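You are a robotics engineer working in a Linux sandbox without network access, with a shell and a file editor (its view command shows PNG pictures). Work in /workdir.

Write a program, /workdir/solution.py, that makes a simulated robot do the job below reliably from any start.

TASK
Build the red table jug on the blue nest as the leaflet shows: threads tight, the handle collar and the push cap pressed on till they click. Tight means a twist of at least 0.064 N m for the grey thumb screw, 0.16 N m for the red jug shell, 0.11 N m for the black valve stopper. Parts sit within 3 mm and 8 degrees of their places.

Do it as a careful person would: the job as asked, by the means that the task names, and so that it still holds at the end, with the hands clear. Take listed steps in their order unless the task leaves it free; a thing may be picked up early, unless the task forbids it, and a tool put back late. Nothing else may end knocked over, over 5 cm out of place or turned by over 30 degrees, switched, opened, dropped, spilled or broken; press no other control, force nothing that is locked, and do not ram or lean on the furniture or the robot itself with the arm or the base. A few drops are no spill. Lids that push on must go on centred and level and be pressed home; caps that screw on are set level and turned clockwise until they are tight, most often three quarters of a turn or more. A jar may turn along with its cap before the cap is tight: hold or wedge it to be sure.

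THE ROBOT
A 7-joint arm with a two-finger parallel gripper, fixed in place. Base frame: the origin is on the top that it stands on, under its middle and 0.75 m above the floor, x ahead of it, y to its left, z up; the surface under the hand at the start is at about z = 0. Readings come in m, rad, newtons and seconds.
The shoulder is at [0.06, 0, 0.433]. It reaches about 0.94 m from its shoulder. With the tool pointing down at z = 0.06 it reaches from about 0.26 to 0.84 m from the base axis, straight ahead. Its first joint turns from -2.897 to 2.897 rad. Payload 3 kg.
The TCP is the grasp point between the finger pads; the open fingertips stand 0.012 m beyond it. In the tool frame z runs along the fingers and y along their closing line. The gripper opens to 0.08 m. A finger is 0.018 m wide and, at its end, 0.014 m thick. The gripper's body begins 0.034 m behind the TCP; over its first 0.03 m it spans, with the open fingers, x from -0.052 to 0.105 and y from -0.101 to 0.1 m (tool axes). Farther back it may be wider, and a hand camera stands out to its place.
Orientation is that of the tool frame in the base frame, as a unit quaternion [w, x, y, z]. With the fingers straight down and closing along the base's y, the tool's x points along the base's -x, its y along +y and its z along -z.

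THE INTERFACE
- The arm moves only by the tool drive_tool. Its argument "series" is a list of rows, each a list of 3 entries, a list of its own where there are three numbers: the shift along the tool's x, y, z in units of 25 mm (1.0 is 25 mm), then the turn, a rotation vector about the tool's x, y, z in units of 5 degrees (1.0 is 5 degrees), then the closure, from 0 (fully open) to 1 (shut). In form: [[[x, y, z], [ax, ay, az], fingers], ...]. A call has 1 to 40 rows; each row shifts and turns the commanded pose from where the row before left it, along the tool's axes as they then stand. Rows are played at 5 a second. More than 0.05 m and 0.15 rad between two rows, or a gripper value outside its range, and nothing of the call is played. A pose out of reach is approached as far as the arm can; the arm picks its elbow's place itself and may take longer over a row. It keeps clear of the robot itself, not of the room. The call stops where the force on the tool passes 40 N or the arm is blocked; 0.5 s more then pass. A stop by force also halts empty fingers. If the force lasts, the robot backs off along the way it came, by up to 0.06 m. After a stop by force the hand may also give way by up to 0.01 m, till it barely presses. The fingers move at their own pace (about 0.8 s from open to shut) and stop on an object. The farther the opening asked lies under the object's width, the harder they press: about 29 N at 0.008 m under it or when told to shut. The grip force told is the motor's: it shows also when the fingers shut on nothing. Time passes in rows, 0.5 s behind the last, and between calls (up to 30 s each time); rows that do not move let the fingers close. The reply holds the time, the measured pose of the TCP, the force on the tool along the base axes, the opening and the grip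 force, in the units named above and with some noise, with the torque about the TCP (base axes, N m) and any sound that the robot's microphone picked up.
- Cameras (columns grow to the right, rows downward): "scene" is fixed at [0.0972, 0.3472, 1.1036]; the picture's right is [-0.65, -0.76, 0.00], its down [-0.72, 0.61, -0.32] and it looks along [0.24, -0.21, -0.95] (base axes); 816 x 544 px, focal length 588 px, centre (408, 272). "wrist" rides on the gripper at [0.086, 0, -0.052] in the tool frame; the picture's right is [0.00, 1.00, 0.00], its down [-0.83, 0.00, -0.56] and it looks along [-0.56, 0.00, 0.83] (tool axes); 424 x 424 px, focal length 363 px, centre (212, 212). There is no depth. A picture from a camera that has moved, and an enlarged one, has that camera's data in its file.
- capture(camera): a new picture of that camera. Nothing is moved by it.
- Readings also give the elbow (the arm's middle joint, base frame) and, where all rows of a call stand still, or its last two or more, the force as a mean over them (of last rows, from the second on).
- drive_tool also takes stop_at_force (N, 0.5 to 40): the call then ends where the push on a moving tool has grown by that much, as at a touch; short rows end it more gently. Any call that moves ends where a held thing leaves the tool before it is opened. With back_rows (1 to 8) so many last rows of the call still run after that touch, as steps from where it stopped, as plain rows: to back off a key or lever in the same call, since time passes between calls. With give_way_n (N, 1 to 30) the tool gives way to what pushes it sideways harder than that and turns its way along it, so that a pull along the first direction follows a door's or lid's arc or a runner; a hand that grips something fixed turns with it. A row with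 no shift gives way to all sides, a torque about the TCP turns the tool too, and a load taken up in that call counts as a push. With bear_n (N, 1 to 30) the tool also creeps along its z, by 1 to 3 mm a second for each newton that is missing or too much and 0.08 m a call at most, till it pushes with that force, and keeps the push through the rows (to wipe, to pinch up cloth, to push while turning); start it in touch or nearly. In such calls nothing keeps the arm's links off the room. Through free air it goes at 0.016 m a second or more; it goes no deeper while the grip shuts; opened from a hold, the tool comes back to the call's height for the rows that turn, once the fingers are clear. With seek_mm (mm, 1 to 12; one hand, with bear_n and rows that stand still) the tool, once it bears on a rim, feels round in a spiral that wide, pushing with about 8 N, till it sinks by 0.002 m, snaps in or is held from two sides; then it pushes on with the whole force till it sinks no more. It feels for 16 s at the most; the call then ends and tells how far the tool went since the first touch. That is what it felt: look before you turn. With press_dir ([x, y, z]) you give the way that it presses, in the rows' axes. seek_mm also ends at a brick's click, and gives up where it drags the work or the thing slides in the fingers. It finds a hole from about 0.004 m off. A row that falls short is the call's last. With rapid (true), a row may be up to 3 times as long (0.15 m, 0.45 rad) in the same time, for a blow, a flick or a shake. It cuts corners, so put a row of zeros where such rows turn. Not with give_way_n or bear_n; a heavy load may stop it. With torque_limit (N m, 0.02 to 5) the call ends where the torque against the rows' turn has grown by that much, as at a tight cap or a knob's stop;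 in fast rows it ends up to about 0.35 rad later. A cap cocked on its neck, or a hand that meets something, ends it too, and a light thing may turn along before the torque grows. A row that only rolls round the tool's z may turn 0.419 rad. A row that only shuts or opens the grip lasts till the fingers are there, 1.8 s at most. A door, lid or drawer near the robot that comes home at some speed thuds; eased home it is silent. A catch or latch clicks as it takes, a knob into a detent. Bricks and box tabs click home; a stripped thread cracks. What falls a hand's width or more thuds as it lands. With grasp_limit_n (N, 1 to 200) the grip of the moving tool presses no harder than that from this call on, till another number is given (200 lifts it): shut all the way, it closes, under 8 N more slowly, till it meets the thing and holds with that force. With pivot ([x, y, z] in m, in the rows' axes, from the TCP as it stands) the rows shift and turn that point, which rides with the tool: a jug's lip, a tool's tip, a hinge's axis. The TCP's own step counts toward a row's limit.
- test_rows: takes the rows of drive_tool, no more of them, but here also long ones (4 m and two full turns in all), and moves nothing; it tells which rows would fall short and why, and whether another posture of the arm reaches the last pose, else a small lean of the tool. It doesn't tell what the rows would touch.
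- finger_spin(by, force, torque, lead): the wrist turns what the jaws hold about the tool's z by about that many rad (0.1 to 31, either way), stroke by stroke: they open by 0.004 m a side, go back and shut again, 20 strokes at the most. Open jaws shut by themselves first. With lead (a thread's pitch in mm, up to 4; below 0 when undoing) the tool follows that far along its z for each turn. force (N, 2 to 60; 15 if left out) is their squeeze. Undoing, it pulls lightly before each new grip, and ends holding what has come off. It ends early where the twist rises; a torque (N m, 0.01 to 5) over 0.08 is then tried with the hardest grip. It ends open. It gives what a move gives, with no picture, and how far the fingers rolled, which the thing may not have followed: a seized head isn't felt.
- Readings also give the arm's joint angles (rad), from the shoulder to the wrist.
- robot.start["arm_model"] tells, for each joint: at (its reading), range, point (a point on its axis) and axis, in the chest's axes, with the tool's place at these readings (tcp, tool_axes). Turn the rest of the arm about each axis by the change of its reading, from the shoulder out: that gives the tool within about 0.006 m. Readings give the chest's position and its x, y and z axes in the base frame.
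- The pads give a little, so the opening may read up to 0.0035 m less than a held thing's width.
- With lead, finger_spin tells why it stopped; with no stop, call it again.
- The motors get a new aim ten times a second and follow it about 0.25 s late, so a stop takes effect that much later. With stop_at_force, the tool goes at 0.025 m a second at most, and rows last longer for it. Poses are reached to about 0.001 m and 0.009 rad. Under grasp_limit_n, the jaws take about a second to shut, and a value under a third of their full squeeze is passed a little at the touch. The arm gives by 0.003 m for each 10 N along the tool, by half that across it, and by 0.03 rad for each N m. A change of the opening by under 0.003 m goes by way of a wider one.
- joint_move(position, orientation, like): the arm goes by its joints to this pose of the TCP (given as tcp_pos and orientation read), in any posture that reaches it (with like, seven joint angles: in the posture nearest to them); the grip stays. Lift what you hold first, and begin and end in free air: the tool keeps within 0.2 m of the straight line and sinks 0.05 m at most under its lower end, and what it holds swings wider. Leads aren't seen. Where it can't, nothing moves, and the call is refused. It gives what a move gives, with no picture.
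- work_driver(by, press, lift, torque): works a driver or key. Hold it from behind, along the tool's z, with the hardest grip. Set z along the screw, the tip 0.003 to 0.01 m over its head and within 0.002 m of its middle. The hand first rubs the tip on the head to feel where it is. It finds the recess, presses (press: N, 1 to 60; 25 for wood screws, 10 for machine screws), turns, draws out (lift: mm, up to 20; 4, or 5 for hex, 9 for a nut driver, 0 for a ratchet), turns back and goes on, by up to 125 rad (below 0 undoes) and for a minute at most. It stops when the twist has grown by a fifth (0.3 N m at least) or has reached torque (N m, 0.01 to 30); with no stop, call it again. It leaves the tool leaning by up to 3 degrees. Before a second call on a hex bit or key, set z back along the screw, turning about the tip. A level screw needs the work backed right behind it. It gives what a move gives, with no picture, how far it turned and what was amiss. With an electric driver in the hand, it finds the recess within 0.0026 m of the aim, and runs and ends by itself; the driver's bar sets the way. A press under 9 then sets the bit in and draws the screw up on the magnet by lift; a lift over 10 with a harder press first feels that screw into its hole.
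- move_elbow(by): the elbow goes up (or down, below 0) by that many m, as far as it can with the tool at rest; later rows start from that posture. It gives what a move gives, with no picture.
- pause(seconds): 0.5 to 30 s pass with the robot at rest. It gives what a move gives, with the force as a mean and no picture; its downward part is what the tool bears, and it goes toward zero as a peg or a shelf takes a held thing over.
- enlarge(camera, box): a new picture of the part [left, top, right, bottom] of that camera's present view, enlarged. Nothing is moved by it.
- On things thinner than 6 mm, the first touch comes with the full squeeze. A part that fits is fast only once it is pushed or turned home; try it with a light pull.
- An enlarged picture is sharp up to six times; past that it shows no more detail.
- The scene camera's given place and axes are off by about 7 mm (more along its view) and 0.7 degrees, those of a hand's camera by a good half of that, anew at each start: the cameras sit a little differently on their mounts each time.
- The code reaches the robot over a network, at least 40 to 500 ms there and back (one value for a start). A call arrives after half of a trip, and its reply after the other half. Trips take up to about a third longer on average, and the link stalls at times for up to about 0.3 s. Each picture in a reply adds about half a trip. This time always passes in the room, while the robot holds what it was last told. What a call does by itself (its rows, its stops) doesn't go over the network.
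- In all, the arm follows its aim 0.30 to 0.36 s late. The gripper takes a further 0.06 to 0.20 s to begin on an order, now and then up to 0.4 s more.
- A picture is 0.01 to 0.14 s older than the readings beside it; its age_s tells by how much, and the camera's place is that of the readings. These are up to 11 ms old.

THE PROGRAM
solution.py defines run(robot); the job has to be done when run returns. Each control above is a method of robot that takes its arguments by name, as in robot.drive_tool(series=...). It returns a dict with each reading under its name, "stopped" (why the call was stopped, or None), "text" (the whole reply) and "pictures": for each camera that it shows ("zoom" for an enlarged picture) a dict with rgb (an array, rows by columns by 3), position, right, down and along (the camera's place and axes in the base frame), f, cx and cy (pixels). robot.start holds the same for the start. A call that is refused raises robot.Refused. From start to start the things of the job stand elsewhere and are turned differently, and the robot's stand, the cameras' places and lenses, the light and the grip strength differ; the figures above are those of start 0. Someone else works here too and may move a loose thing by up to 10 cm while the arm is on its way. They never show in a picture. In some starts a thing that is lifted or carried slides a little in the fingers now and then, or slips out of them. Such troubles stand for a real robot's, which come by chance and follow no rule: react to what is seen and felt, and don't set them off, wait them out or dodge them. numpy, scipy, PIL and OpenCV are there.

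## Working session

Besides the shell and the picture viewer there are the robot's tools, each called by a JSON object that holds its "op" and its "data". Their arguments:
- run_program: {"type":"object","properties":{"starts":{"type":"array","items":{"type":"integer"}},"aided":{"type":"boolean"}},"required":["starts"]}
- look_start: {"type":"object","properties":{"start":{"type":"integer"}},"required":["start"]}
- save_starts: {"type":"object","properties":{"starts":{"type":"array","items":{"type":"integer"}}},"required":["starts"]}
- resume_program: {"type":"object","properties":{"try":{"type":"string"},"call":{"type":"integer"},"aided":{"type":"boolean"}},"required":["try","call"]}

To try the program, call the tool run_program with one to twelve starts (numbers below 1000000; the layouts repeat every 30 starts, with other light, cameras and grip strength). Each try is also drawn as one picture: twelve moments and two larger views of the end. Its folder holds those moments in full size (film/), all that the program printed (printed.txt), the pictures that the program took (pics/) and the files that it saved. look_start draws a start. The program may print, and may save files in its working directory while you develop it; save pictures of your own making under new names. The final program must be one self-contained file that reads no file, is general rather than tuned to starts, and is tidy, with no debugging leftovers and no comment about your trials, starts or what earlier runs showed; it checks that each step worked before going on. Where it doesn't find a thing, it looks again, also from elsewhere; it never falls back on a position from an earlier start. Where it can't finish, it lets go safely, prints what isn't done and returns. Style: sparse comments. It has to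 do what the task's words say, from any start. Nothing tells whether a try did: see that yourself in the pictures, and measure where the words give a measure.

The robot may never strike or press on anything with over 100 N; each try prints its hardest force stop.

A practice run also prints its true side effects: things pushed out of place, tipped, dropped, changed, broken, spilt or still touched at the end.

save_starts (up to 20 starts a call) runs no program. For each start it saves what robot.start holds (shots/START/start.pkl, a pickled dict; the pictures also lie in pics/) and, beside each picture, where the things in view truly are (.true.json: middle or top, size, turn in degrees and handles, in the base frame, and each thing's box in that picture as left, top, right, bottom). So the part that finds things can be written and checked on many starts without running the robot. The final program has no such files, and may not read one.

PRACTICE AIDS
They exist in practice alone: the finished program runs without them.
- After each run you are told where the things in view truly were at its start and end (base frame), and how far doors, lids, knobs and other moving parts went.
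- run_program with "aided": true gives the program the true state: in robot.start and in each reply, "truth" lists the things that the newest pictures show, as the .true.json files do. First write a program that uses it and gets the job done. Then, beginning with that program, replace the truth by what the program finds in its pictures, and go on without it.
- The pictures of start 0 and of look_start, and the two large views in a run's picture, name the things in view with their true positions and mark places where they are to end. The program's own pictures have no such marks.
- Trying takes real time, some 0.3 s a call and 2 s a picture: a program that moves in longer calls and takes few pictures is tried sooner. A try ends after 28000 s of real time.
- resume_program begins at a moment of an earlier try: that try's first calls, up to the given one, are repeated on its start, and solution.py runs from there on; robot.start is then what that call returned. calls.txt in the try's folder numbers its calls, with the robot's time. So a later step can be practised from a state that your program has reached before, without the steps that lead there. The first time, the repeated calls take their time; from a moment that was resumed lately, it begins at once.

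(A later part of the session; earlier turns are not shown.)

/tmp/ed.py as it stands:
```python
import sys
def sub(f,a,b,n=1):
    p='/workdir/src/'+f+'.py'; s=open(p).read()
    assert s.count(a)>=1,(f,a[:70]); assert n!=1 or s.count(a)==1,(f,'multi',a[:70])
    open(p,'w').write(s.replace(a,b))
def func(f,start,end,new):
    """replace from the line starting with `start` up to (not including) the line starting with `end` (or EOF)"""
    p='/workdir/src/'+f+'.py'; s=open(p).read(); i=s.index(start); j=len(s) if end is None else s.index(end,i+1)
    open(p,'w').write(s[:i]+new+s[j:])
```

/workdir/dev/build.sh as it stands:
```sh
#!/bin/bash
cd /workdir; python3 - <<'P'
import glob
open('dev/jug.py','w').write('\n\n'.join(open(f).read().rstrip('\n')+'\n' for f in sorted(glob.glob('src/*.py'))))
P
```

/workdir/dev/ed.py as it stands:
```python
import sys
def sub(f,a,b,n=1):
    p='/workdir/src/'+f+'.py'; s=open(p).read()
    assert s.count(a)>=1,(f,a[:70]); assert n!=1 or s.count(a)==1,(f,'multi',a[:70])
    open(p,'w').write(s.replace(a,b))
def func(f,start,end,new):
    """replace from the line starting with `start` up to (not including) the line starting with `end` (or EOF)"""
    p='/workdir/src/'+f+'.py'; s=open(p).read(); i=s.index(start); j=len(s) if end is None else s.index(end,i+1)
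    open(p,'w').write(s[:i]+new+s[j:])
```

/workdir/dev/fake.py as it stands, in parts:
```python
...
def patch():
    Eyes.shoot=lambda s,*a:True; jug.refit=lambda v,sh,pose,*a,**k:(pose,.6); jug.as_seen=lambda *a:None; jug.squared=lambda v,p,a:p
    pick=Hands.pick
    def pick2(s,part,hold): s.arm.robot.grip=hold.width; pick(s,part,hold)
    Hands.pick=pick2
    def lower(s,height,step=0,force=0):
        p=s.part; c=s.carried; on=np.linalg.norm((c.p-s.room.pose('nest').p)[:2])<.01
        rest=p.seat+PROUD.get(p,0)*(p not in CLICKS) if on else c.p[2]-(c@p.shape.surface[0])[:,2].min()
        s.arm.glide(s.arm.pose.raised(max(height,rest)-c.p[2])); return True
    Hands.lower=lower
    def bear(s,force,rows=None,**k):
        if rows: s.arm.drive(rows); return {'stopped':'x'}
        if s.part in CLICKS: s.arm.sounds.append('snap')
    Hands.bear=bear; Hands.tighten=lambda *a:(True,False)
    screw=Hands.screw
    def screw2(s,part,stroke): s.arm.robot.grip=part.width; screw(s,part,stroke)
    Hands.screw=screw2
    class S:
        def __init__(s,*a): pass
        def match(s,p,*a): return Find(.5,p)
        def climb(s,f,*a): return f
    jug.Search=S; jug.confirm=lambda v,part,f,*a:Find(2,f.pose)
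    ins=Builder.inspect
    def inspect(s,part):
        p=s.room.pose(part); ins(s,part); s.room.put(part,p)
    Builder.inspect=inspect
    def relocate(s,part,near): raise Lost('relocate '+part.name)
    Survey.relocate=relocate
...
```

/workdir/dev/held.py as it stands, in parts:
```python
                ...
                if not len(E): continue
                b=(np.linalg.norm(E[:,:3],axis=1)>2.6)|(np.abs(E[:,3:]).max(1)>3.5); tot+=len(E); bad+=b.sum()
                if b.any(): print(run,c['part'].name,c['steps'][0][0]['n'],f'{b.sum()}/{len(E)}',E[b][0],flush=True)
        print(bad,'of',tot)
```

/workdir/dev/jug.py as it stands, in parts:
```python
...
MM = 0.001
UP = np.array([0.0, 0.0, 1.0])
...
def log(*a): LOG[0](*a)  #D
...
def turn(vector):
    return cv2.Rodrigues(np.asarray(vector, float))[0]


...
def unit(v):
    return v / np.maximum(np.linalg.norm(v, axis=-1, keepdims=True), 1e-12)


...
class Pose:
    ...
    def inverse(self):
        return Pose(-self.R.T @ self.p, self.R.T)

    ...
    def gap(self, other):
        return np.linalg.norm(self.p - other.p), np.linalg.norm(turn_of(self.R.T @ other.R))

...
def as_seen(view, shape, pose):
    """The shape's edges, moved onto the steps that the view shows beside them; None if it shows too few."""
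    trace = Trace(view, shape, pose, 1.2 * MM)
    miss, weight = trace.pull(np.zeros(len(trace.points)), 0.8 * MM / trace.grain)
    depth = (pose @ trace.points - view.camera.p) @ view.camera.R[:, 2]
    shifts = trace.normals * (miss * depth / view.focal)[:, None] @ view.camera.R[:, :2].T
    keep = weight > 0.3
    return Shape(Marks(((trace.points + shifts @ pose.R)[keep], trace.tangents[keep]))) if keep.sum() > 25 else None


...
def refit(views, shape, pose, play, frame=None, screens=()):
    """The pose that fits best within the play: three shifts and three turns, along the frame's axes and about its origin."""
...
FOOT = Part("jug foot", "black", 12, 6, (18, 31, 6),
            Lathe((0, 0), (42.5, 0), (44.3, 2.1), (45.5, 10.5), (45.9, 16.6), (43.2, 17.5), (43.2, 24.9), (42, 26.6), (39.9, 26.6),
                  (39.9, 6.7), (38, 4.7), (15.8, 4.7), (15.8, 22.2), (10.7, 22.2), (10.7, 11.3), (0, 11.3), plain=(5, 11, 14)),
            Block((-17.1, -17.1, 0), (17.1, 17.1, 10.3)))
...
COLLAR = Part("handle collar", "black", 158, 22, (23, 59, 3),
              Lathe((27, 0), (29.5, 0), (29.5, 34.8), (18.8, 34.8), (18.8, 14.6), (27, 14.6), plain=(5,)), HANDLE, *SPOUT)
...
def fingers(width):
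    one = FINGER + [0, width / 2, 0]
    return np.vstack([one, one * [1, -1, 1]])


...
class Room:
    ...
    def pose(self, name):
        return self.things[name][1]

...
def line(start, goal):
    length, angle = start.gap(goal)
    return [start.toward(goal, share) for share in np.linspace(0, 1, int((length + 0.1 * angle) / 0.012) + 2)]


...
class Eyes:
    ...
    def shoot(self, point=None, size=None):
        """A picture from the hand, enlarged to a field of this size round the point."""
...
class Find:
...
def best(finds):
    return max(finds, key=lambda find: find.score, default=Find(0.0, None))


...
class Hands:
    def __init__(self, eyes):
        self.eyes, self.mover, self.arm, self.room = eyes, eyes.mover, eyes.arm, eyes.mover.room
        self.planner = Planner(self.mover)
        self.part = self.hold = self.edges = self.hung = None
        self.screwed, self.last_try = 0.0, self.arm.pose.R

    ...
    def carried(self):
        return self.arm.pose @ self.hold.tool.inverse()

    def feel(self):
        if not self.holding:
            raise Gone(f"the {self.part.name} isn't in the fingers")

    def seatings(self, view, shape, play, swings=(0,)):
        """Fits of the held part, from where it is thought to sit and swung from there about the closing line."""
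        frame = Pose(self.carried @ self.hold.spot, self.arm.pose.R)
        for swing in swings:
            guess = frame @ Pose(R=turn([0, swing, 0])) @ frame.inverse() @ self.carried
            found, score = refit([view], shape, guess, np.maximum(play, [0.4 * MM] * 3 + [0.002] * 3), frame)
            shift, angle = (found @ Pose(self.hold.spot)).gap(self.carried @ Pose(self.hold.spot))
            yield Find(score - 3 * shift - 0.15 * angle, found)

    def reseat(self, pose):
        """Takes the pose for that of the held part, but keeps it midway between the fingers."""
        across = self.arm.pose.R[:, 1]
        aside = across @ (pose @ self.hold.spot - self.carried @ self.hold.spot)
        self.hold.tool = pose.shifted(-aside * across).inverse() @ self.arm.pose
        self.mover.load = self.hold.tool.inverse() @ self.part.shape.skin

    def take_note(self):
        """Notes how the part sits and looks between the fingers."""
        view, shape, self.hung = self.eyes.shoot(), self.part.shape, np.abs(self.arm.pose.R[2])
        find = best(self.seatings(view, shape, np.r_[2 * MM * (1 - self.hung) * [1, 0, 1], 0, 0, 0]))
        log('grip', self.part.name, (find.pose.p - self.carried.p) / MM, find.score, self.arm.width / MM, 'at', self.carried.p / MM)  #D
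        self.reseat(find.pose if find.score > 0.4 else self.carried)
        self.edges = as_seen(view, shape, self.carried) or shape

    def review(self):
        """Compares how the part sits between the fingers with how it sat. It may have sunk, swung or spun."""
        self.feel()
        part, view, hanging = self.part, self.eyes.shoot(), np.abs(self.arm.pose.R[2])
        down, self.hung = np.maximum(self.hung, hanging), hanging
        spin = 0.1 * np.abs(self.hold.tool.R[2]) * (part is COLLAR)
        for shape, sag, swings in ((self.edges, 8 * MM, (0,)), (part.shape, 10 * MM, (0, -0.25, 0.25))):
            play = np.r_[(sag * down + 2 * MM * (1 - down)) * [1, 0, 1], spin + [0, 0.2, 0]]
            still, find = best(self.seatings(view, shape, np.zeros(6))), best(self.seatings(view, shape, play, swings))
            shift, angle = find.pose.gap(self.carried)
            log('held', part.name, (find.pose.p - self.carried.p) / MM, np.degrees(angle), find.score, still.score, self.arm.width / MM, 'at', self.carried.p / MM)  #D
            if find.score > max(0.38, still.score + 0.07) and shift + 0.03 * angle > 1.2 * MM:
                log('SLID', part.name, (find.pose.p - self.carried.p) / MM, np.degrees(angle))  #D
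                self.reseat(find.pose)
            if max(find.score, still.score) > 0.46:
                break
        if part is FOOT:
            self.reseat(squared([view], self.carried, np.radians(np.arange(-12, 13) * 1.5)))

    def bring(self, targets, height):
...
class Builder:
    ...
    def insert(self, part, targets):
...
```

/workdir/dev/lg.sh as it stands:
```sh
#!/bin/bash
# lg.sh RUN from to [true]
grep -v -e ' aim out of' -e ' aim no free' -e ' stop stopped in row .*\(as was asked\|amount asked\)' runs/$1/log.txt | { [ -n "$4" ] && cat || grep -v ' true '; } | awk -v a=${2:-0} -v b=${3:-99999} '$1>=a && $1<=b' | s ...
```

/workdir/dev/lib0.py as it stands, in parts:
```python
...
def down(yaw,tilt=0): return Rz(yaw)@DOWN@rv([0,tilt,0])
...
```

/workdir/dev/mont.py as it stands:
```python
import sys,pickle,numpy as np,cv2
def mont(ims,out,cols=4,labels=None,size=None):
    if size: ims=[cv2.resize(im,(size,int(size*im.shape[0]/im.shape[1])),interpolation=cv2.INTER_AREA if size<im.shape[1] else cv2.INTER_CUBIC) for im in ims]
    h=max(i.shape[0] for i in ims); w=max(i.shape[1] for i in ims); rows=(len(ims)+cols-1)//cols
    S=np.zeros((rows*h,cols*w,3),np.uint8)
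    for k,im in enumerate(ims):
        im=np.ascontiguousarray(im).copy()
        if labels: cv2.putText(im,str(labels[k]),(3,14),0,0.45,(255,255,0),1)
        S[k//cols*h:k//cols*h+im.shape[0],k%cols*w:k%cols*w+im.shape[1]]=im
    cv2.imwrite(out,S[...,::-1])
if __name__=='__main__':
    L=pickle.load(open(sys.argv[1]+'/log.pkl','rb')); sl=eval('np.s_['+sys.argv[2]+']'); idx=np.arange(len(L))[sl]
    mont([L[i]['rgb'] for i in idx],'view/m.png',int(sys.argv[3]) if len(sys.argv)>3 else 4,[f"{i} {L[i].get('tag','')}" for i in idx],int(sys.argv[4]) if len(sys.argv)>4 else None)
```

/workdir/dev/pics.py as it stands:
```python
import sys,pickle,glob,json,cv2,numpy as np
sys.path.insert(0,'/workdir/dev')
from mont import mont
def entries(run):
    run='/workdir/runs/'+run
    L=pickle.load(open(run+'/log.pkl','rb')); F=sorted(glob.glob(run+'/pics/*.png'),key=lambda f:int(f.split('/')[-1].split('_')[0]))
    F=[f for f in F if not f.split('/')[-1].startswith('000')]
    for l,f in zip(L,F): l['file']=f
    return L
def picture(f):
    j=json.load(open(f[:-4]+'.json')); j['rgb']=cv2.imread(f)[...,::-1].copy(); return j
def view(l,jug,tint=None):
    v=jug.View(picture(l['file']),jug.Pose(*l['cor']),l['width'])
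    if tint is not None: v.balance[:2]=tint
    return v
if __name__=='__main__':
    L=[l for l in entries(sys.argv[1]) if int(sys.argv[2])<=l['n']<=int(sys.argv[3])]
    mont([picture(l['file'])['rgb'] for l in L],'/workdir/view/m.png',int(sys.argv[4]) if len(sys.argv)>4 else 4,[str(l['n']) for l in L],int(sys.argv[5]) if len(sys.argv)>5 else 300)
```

View /workdir/view/m.png

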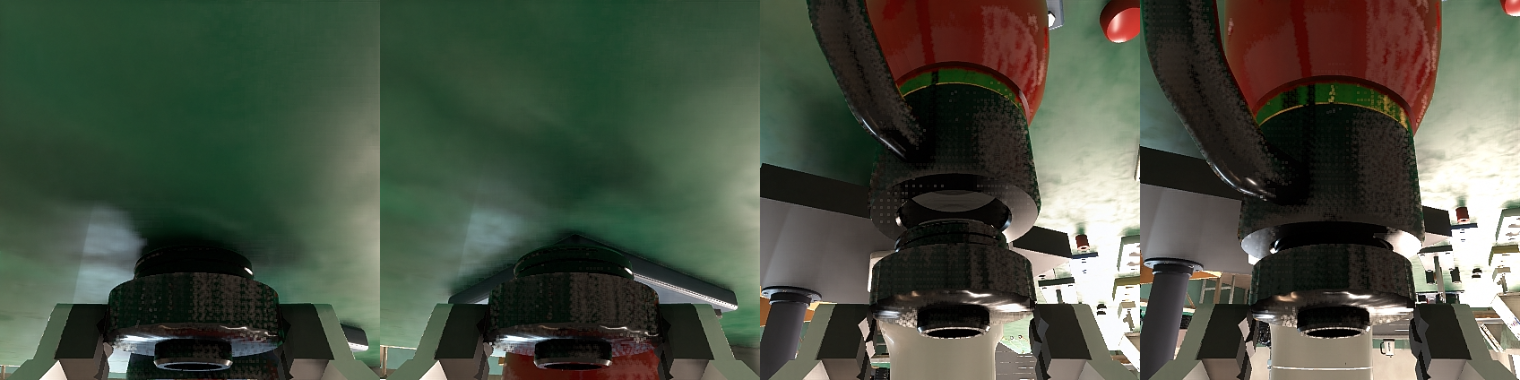

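```bash
cd /workdir; python3 dev/held.py 031_start162 collar | sed -e 's/  */ /g' -e 's/ at .*//'|head -14; python3 dev/held.py 027_start146 pin | sed -e 's/  */ /g' -e 's/ at .*//'|head -12; python3 - <<'P'
import sys; sys.path.insert(0,'/workdir/dev')
from pics import entries
import cv2, numpy as np
def g(run,ns): return np.hstack([cv2.resize(cv2.imread(l['file']),(380,380)) for l in entries(run) if l['n'] in ns])
cv2.imwrite('view/m.png',g('031_start162',(545,547,551,566)))
P
```

```text
 grip handle collar [-0.89 -0.54 0.77] 0.44 57.2
545 [0. 0. 0. 0.4 0. ] tilt 0
 held handle collar [-0.9 -0.77 -2.09] 2.25 0.63 0.56 57.2
 SLID handle collar [-0.9 -0.77 -2.09] 2.25
547 [0. 0. 0. 1.96 0. ] tilt 0
 held handle collar [1.43 2.15 2.38] 3.07 0.68 0.54 57.2
 SLID handle collar [1.43 2.15 2.38] 3.07
551 [0.58 0.51 3.43 1.98 0. ] tilt 0
 held handle collar [0.22 0.26 1.51] 1.32 0.67 0.66 57.2
566 [0.41 0.97 2.86 1.31 0. ] tilt 0
 held handle collar [-0.02 0.2 0.94] 0.33 0.73 0.71 57.2
600 [0.55 0.24 2.98 1.76 0. ] tilt 0
 held handle collar [-0.31 -0.81 -0.21] 2.42 0.67 0.69 57.2
632 [0.02 0.43 2.57 1.54 0. ] tilt 0
 grip valve pin [0.15 0.3 0.21] 0.59 12.7
854 [ 0.45 -1.04 0.51 -1.97 0. ] tilt 2
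 held valve pin [ 0.58 0.05 -0.18] 0.13 0.84 0.83 12.7
856 [-0.43 -1.71 0.11 -1.77 0. ] tilt 2
 held valve pin [ 0.66 -1.61 -1.36] 1.16 0.69 0.6 12.7
 SLID valve pin [ 0.66 -1.61 -1.36] 1.16
860 [ 0.14 -2.32 -1.55 -0.99 0. ] tilt 2
 held valve pin [-0.34 1. 0.09] 0.89 0.69 0.64 12.7
868 [ 0.82 -2.68 -0.92 -1.77 0. ] tilt 2
 held valve pin [-0.53 1.66 -0.05] 1.92 0.67 0.61 12.7
890 [-0.02 -3.53 -0.64 -0.57 0. ] tilt 1
```

View /workdir/view/m.png

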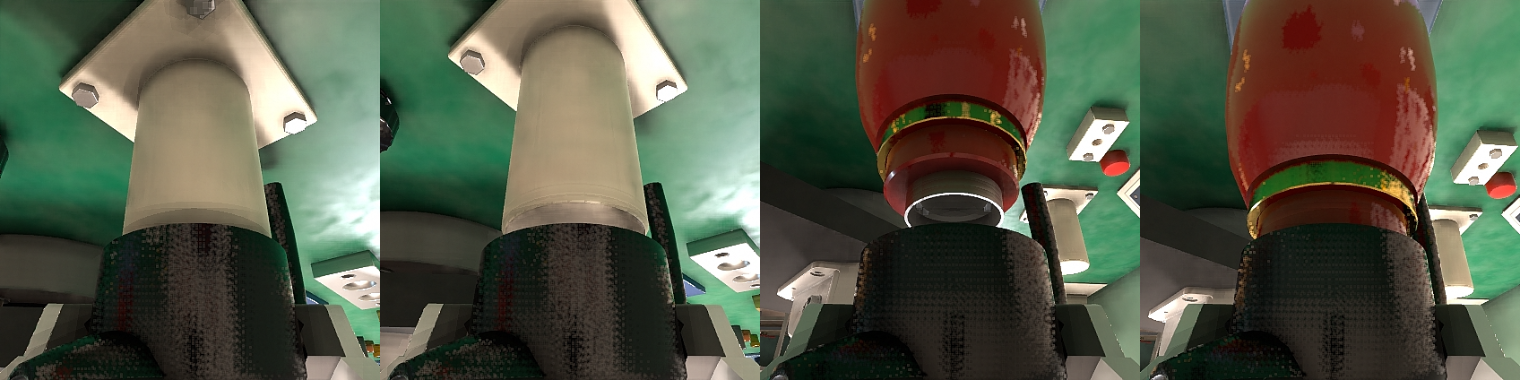

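```bash
cd /workdir; python3 - <<'P'
import sys; sys.path.insert(0,'/workdir/dev')
from ed import *
sub('j_hands','''        view, shape, self.hung = self.eyes.shoot(), self.part.shape, np.abs(self.arm.pose.R[2])
''','''        view, shape = self.eyes.shoot(), self.part.shape
        self.hung, self.mount = np.abs(self.arm.pose.R[2]), self.arm.pose.inverse() @ view.camera
''')
sub('j_hands','''        down, self.hung = np.maximum(self.hung, hanging), hanging
''','''        down, self.hung, view.camera = np.maximum(self.hung, hanging), hanging, self.arm.pose @ self.mount
''')
sub('j_hands','self.edges = self.hung = None','self.edges = self.hung = self.mount = None')
P
sed -i 's/Eyes.shoot=lambda s,\*a:True;/Eyes.shoot=lambda s,*a:__import__("types").SimpleNamespace(camera=Pose());/' dev/fake.py
bash dev/build.sh; (python3 dev/held.py all 0 > /tmp/h0.txt & python3 dev/held.py all 1 > /tmp/h1.txt; wait); cat /tmp/h0.txt /tmp/h1.txt; python3 dev/held.py 031_start162 collar | sed -e 's/  */ /g' -e 's/ at .*//'|head -8; python3 dev/held.py 027_start125 strainer | sed -e 's/  */ /g'; W=150 dev/lg.sh 027_start125 0 9999 true | grep -A8 'move tea'
```

```text
027_start120 handle collar 618 2/8 [ 1.05 -2.3  -1.06 -0.77  0.  ]
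027_start127 jug shell 439 1/5 [ 0.57 -0.39 -2.81  0.17  0.  ]
027_start146 valve pin 854 1/5 [-0.21 -3.   -0.77 -0.39  0.  ]
027_start149 handle collar 589 1/4 [-0.7   2.86  0.44 -0.69  0.  ]
031_start163 trim ring 574 2/6 [ 1.37  0.24  5.52 -8.45  0.  ]
031_start163 handle collar 884 2/4 [-3.52  1.22  0.23 -0.31  0.  ]
031_start163 valve pin 1106 1/3 [-0.3  -2.7  -0.03 -0.02  0.  ]
031_start163 push cap 1174 1/3 [-1.46 -1.8  -1.35 -0.55  0.  ]
031_start169 trim ring 525 2/3 [ 2.37  1.   -0.47  0.08  0.  ]
031_start169 handle collar 601 7/9 [-5.43 -2.91 -0.55  2.4   0.  ]
20 of 414
027_start125 tea strainer 655 3/3 [-1.38  3.28  0.18 -0.93  0.  ]
027_start125 handle collar 691 1/3 [ 3.95 -1.87  1.68 -0.56  0.  ]
027_start137 jug foot 110 1/3 [ 0.47 -0.86  1.31  0.07 -4.47]
027_start143 trim ring 557 1/3 [ 1.54 -1.94 -1.55  0.04  0.  ]
027_start148 valve stopper 665 1/4 [-3.69 -2.15 -1.76  5.79  0.  ]
031_start151 handle collar 718 12/18 [ 0.31  2.9  -0.83 -1.36  0.  ]
031_start151 handle collar 1207 3/4 [ 0.    0.    0.   -5.77  0.  ]
22 of 429
 grip handle collar [-0.89 -0.54 0.77] 0.44 57.2
545 [0. 0. 0. 0.4 0. ] tilt 0
 held handle collar [-2.48 -0.5 -2.91] 3.35 0.64 0.71 57.2
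547 [0. 0. 0. 0.3 0. ] tilt 0
 held handle collar [1.12 0.96 1.25] 1.5 0.69 0.7 57.2
551 [-0.17 -0.99 0.51 0.68 0. ] tilt 0
 held handle collar [1.3 1.28 1.5 ] 3.13 0.68 0.66 57.2
566 [-0.31 -0.51 -0.08 0.07 0. ] tilt 0
 grip tea strainer [0.18 0.19 0.43] 0.43 35.1 at [ 127.63 -162.85 0. ]
655 [-1.38 3.28 0.18 -0.93 0. ] tilt 1
 held tea strainer [ 0.01 0. -0.04] 0.17 0.79 0.78 35.1 at [ 128.24 -161.71 22.33]
657 [-0.78 3.28 1.08 -0.93 0. ] tilt 1
 held tea strainer [-0.02 -0.01 -0.08] 0.28 0.76 0.75 35.1 at [336.38 47.67 187.63]
661 [-2.63 -0.46 0.38 -0.69 0. ] tilt 1
966 #642 move tea strainer insert slant 0.59 0.59 spot [0. 0. 41.] 6.00 0.00
975 #646 true [129. -166. 23.] 166.00 0 [0. 45.] tcp [134.2 -193.9 94.8]
975 #646 sight tea strainer [0.21 1.31 0. ] [128.2 -163.84 0. ] 0.46 0.00
978 #648 true [129. -166. 23.] 166.00 0 [0. 45.] tcp [132.1 -177.4 68.7]
978 #648 sight tea strainer [-0.05 2.39 0. ] [127.94 -162.77 0. ] 0.35 0.00
985 #655 true [129. -166. 23.] 166.00 1 [0. 45.] tcp [127.8 -164.1 51.7]
985 #655 grip tea strainer [-0.92 -0.07 0.11] -0.00 0.44 0.43 35.10 at [127.63 -162.85 -0. ]
987 #657 true [129. -165. 44.] 166.00 1 [21. 67.] tcp [128.4 -163.1 73.6]
987 #657 held tea strainer [0.07 -0.24 0.36] 0.18 0.80 0.80 35.10 at [128.07 -161.04 22.32]
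```

```bash
cd /workdir; python3 - <<'P'
import sys; sys.path.insert(0,'/workdir/dev')
from ed import *
sub('j_hands','''        for shape, sag, swings in ((self.edges, 8 * MM, (0,)), (part.shape, 10 * MM, (0, -0.25, 0.25))):
            play = np.r_[(sag * down + 2 * MM * (1 - down)) * [1, 0, 1], spin + [0, 0.2, 0]]
''','''        play, swings = np.r_[(2 + 7 * down) * MM * [1, 0, 1], spin + [0, 0.06, 0]], np.arange(-3, 4) * 0.1
        for shape in (self.edges, part.shape):
''')
s=open('dev/held.py').read()
s=s.replace("tot+=len(E); bad+=b.sum()","tot+=len(E); bad+=np.array([b.sum(),np.minimum(np.linalg.norm(E[:,:3],axis=1),8).sum(),np.minimum(np.abs(E[:,3]),10).sum()])")
s=s.replace("if b.any(): print","if (np.linalg.norm(E[:,:3],axis=1)>3.3).any() or np.abs(E[:,3:]).max()>3.5: print")
open('dev/held.py','w').write(s)
P
bash dev/build.sh; time (python3 dev/held.py all 0 > /tmp/h0.txt & python3 dev/held.py all 1 > /tmp/h1.txt; wait); cat /tmp/h0.txt /tmp/h1.txt
```

```text
027_start120 handle collar 618 4/8 [ 1.37 -2.34 -0.64 -0.14  0.  ]
031_start156 handle collar 626 2/3 [ 0.    0.    0.   -3.56  0.  ]
031_start163 push cap 1174 2/3 [-5.93  3.05 -1.83  2.18  0.  ]
031_start169 handle collar 601 4/9 [-0.78 -1.98  0.55 -3.99  0.  ]
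[ 17.   515.94 171.47] of 414
027_start125 tea strainer 655 3/3 [-1.38  3.28  0.18 -0.93  0.  ]
027_start137 jug foot 110 1/3 [ 0.47 -0.86  1.31  0.07 -4.47]
027_start143 handle collar 629 1/3 [ 2.33  1.23 -3.09 -1.38  0.  ]
031_start151 handle collar 1207 3/4 [ 0.    0.    0.   -5.77  0.  ]
[  9.   475.43 208.11] of 429
real	4m38.304s
user	8m50.580s
sys	0m12.051s
```

```bash
cd /workdir; python3 dev/held.py 031_start163 cap | sed -e 's/  */ /g' -e 's/ at .*//'|head -14; python3 dev/held.py 027_start143 collar | sed -e 's/  */ /g' -e 's/ at .*//'|head -8;  python3 - <<'P'
import sys; sys.path.insert(0,'/workdir/dev')
from pics import entries
import cv2, numpy as np
def g(run,a,b): return np.hstack([cv2.resize(cv2.imread(l['file']),(380,380)) for l in entries(run) if a<=l['n']<=b][:3])
cv2.imwrite('view/m.png',g('031_start163',1174,1185))
P
```

```text
 grip push cap [ 0.4 -0.19 -0.06] 0.38 27.5
1174 [ 1.25 -0.71 -1.1 -1. 0. ] tilt 1
 held push cap [-6.67 3.77 -0.82] 2.99 0.61 0.3 27.5
 SLID push cap [-6.67 3.77 -0.82] 2.99
1176 [-5.93 3.05 -1.83 2.18 0. ] tilt 1
 held push cap [-0.34 -0.17 -0.22] 0.45 0.58 0.56 27.5
1180 [-5.4 -4.13 -2.67 1.91 0. ] tilt 1
 grip handle collar [ 0.47 -0.66 -0.18] 0.44 57.2
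101 [ 0. 0. 0. -1.77 0. ] tilt 97
 held handle collar [-0.09 0.21 -0.1 ] 0.26 0.79 0.78 57.2
103 [ 0. 0. 0. -1.8 0. ] tilt 97
 held handle collar [-0.16 0.19 -0.03] 0.37 0.71 0.71 57.2
107 [ 0.28 0.18 0.61 -1.48 0. ] tilt 89
 grip handle collar [-0.72 1.67 -0.22] 0.59 57.8
629 [ 0. 0. -0. -0.63 0. ] tilt 91
```

View /workdir/view/m.png

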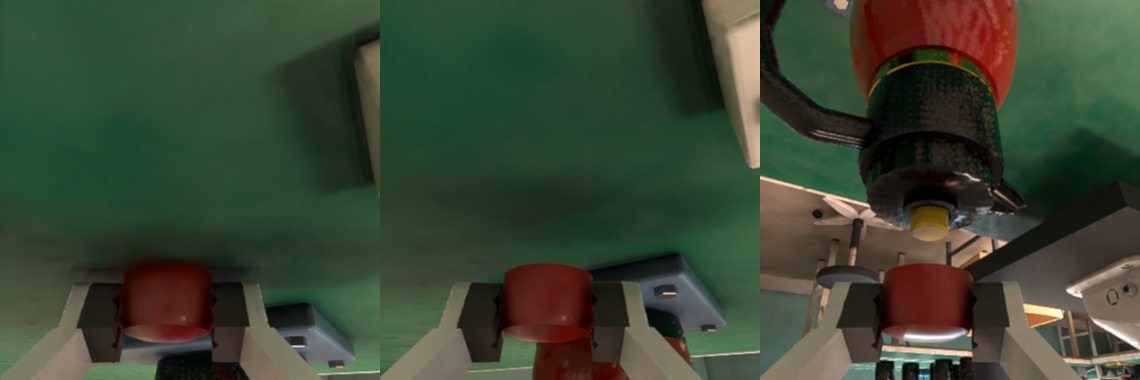

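```bash
cd /workdir; python3 - <<'P'
import sys; sys.path.insert(0,'/workdir/dev')
from ed import *
func('j_hands','    def seatings','    def reseat','''    def seatings(self, view, shape, play, swings=(0,), down=UP):
        """Fits of the held part, from where it is thought to sit and swung from there about the closing line.
        Great changes count against a fit, most of all shifts across the way down."""
        frame = Pose(self.carried @ self.hold.spot, self.arm.pose.R)
        for swing in swings:
            guess = frame @ Pose(R=turn([0, swing, 0])) @ frame.inverse() @ self.carried
            found, score = refit([view], shape, guess, np.maximum(play, [0.4 * MM] * 3 + [0.002] * 3), frame)
            shift = found @ self.hold.spot - frame.p
            aside = max(np.linalg.norm(np.cross(shift, down)) - 2 * MM, 0)
            yield Find(score - 2 * np.linalg.norm(shift) - 50 * aside - 0.15 * found.gap(self.carried)[1], found)

''')
func('j_hands','    def take_note','        if part is FOOT:\n            self.reseat','''    def take_note(self):
        """Notes how the part sits and looks between the fingers."""
        view, shape = self.eyes.shoot(), self.part.shape
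        self.down, self.mount = -self.arm.pose.R[2], self.arm.pose.inverse() @ view.camera
        find = best(self.seatings(view, shape, np.r_[2 * MM * (1 - np.abs(self.down)) * [1, 0, 1], 0, 0, 0]))
        log('grip', self.part.name, (find.pose.p - self.carried.p) / MM, find.score, self.arm.width / MM, 'at', self.carried.p / MM)  #D
        self.reseat(find.pose if find.score > 0.36 else self.carried)
        self.edges = as_seen(view, shape, self.carried) or shape

    def review(self):
        """Compares how the part sits between the fingers with how it sat. It may have sunk, swung or spun."""
        self.feel()
        part, view, tool = self.part, self.eyes.shoot(), self.arm.pose
        down, self.down, view.camera = unit(self.down - tool.R[2]), -tool.R[2], tool @ self.mount
        spin = 0.1 * np.abs(self.hold.tool.R[2]) * (part is COLLAR)
        play = np.r_[(2 + 8 * np.abs(down)) * MM * [1, 0, 1], spin + [0, 0.06, 0]]
        for shape in (self.edges, part.shape):
            still = best(self.seatings(view, shape, np.zeros(6)))
            find = best(self.seatings(view, shape, play, np.arange(-3, 4) * 0.1, tool.R @ down))
            shift, angle = find.pose.gap(self.carried)
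            log('held', part.name, (find.pose.p - self.carried.p) / MM, np.degrees(angle), find.score, still.score, self.arm.width / MM, 'at', self.carried.p / MM)  #D
            if find.score > max(0.38, still.score + 0.07) and shift + 0.03 * angle > 1.2 * MM:
                log('SLID', part.name, (find.pose.p - self.carried.p) / MM, np.degrees(angle))  #D
                self.reseat(find.pose)
            if max(find.score, still.score) > 0.46:
                break
''')
sub('j_hands','self.edges = self.hung = self.mount','self.edges = self.down = self.mount')
sub('c_vision','if keep.sum() > 25 else None','if keep.sum() > 20 else None')
P
bash dev/build.sh; python3 dev/held.py 031_start163 cap | sed -e 's/  */ /g' -e 's/ at .*//'|head -14; (python3 dev/held.py all 0 > /tmp/h0.txt & python3 dev/held.py all 1 > /tmp/h1.txt; wait); cat /tmp/h0.txt /tmp/h1.txt
```

```text
 grip push cap [ 0.4 -0.19 -0.06] 0.38 27.5
1174 [ 1.64 -0.93 -1.16 -0.99 0. ] tilt 1
 held push cap [-1.8 1.17 0.64] 0.63 0.57 0.25 27.5
 SLID push cap [-1.8 1.17 0.64] 0.63
1176 [-1.25 0.36 -0.41 -0.48 0. ] tilt 1
 held push cap [-1.28 -0.65 -0.88] 1.41 0.63 0.58 27.5
1180 [-0.76 -1.39 -1.23 -0.2 0. ] tilt 1
031_start156 handle collar 626 1/3 [ 3.23 -0.98  0.03  2.34  0.  ]
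031_start169 handle collar 601 6/9 [ 1.51  0.35 -0.06 -3.62  0.  ]
[ 15.   504.11 172.85] of 414
027_start125 tea strainer 655 3/3 [-1.38  3.28  0.18 -0.93  0.  ]
027_start137 jug foot 110 1/3 [ 0.47 -0.86  1.31  0.07 -4.47]
031_start151 handle collar 1207 3/4 [ 0.    0.    0.   -5.77  0.  ]
031_start165 valve pin 811 1/10 [ 1.53  1.41 -0.58  6.89  0.  ]
031_start172 handle collar 672 2/4 [ 1.17  1.99 10.86  2.51  0.  ]
[ 11.   490.71 218.89] of 429
```

```bash
cd /workdir; ls; wc -l src/*.py
```

```text
dev
pics
runs
shots
solution.py
src
start0
view
   257 src/a_core.py
   208 src/b_shapes.py
   199 src/c_vision.py
    86 src/d_parts.py
   228 src/e_plan.py
   131 src/f_eyes.py
   136 src/g_find.py
   282 src/h_survey.py
   191 src/i_grasp.py
   233 src/j_hands.py
   403 src/k_build.py
  2354 total
```

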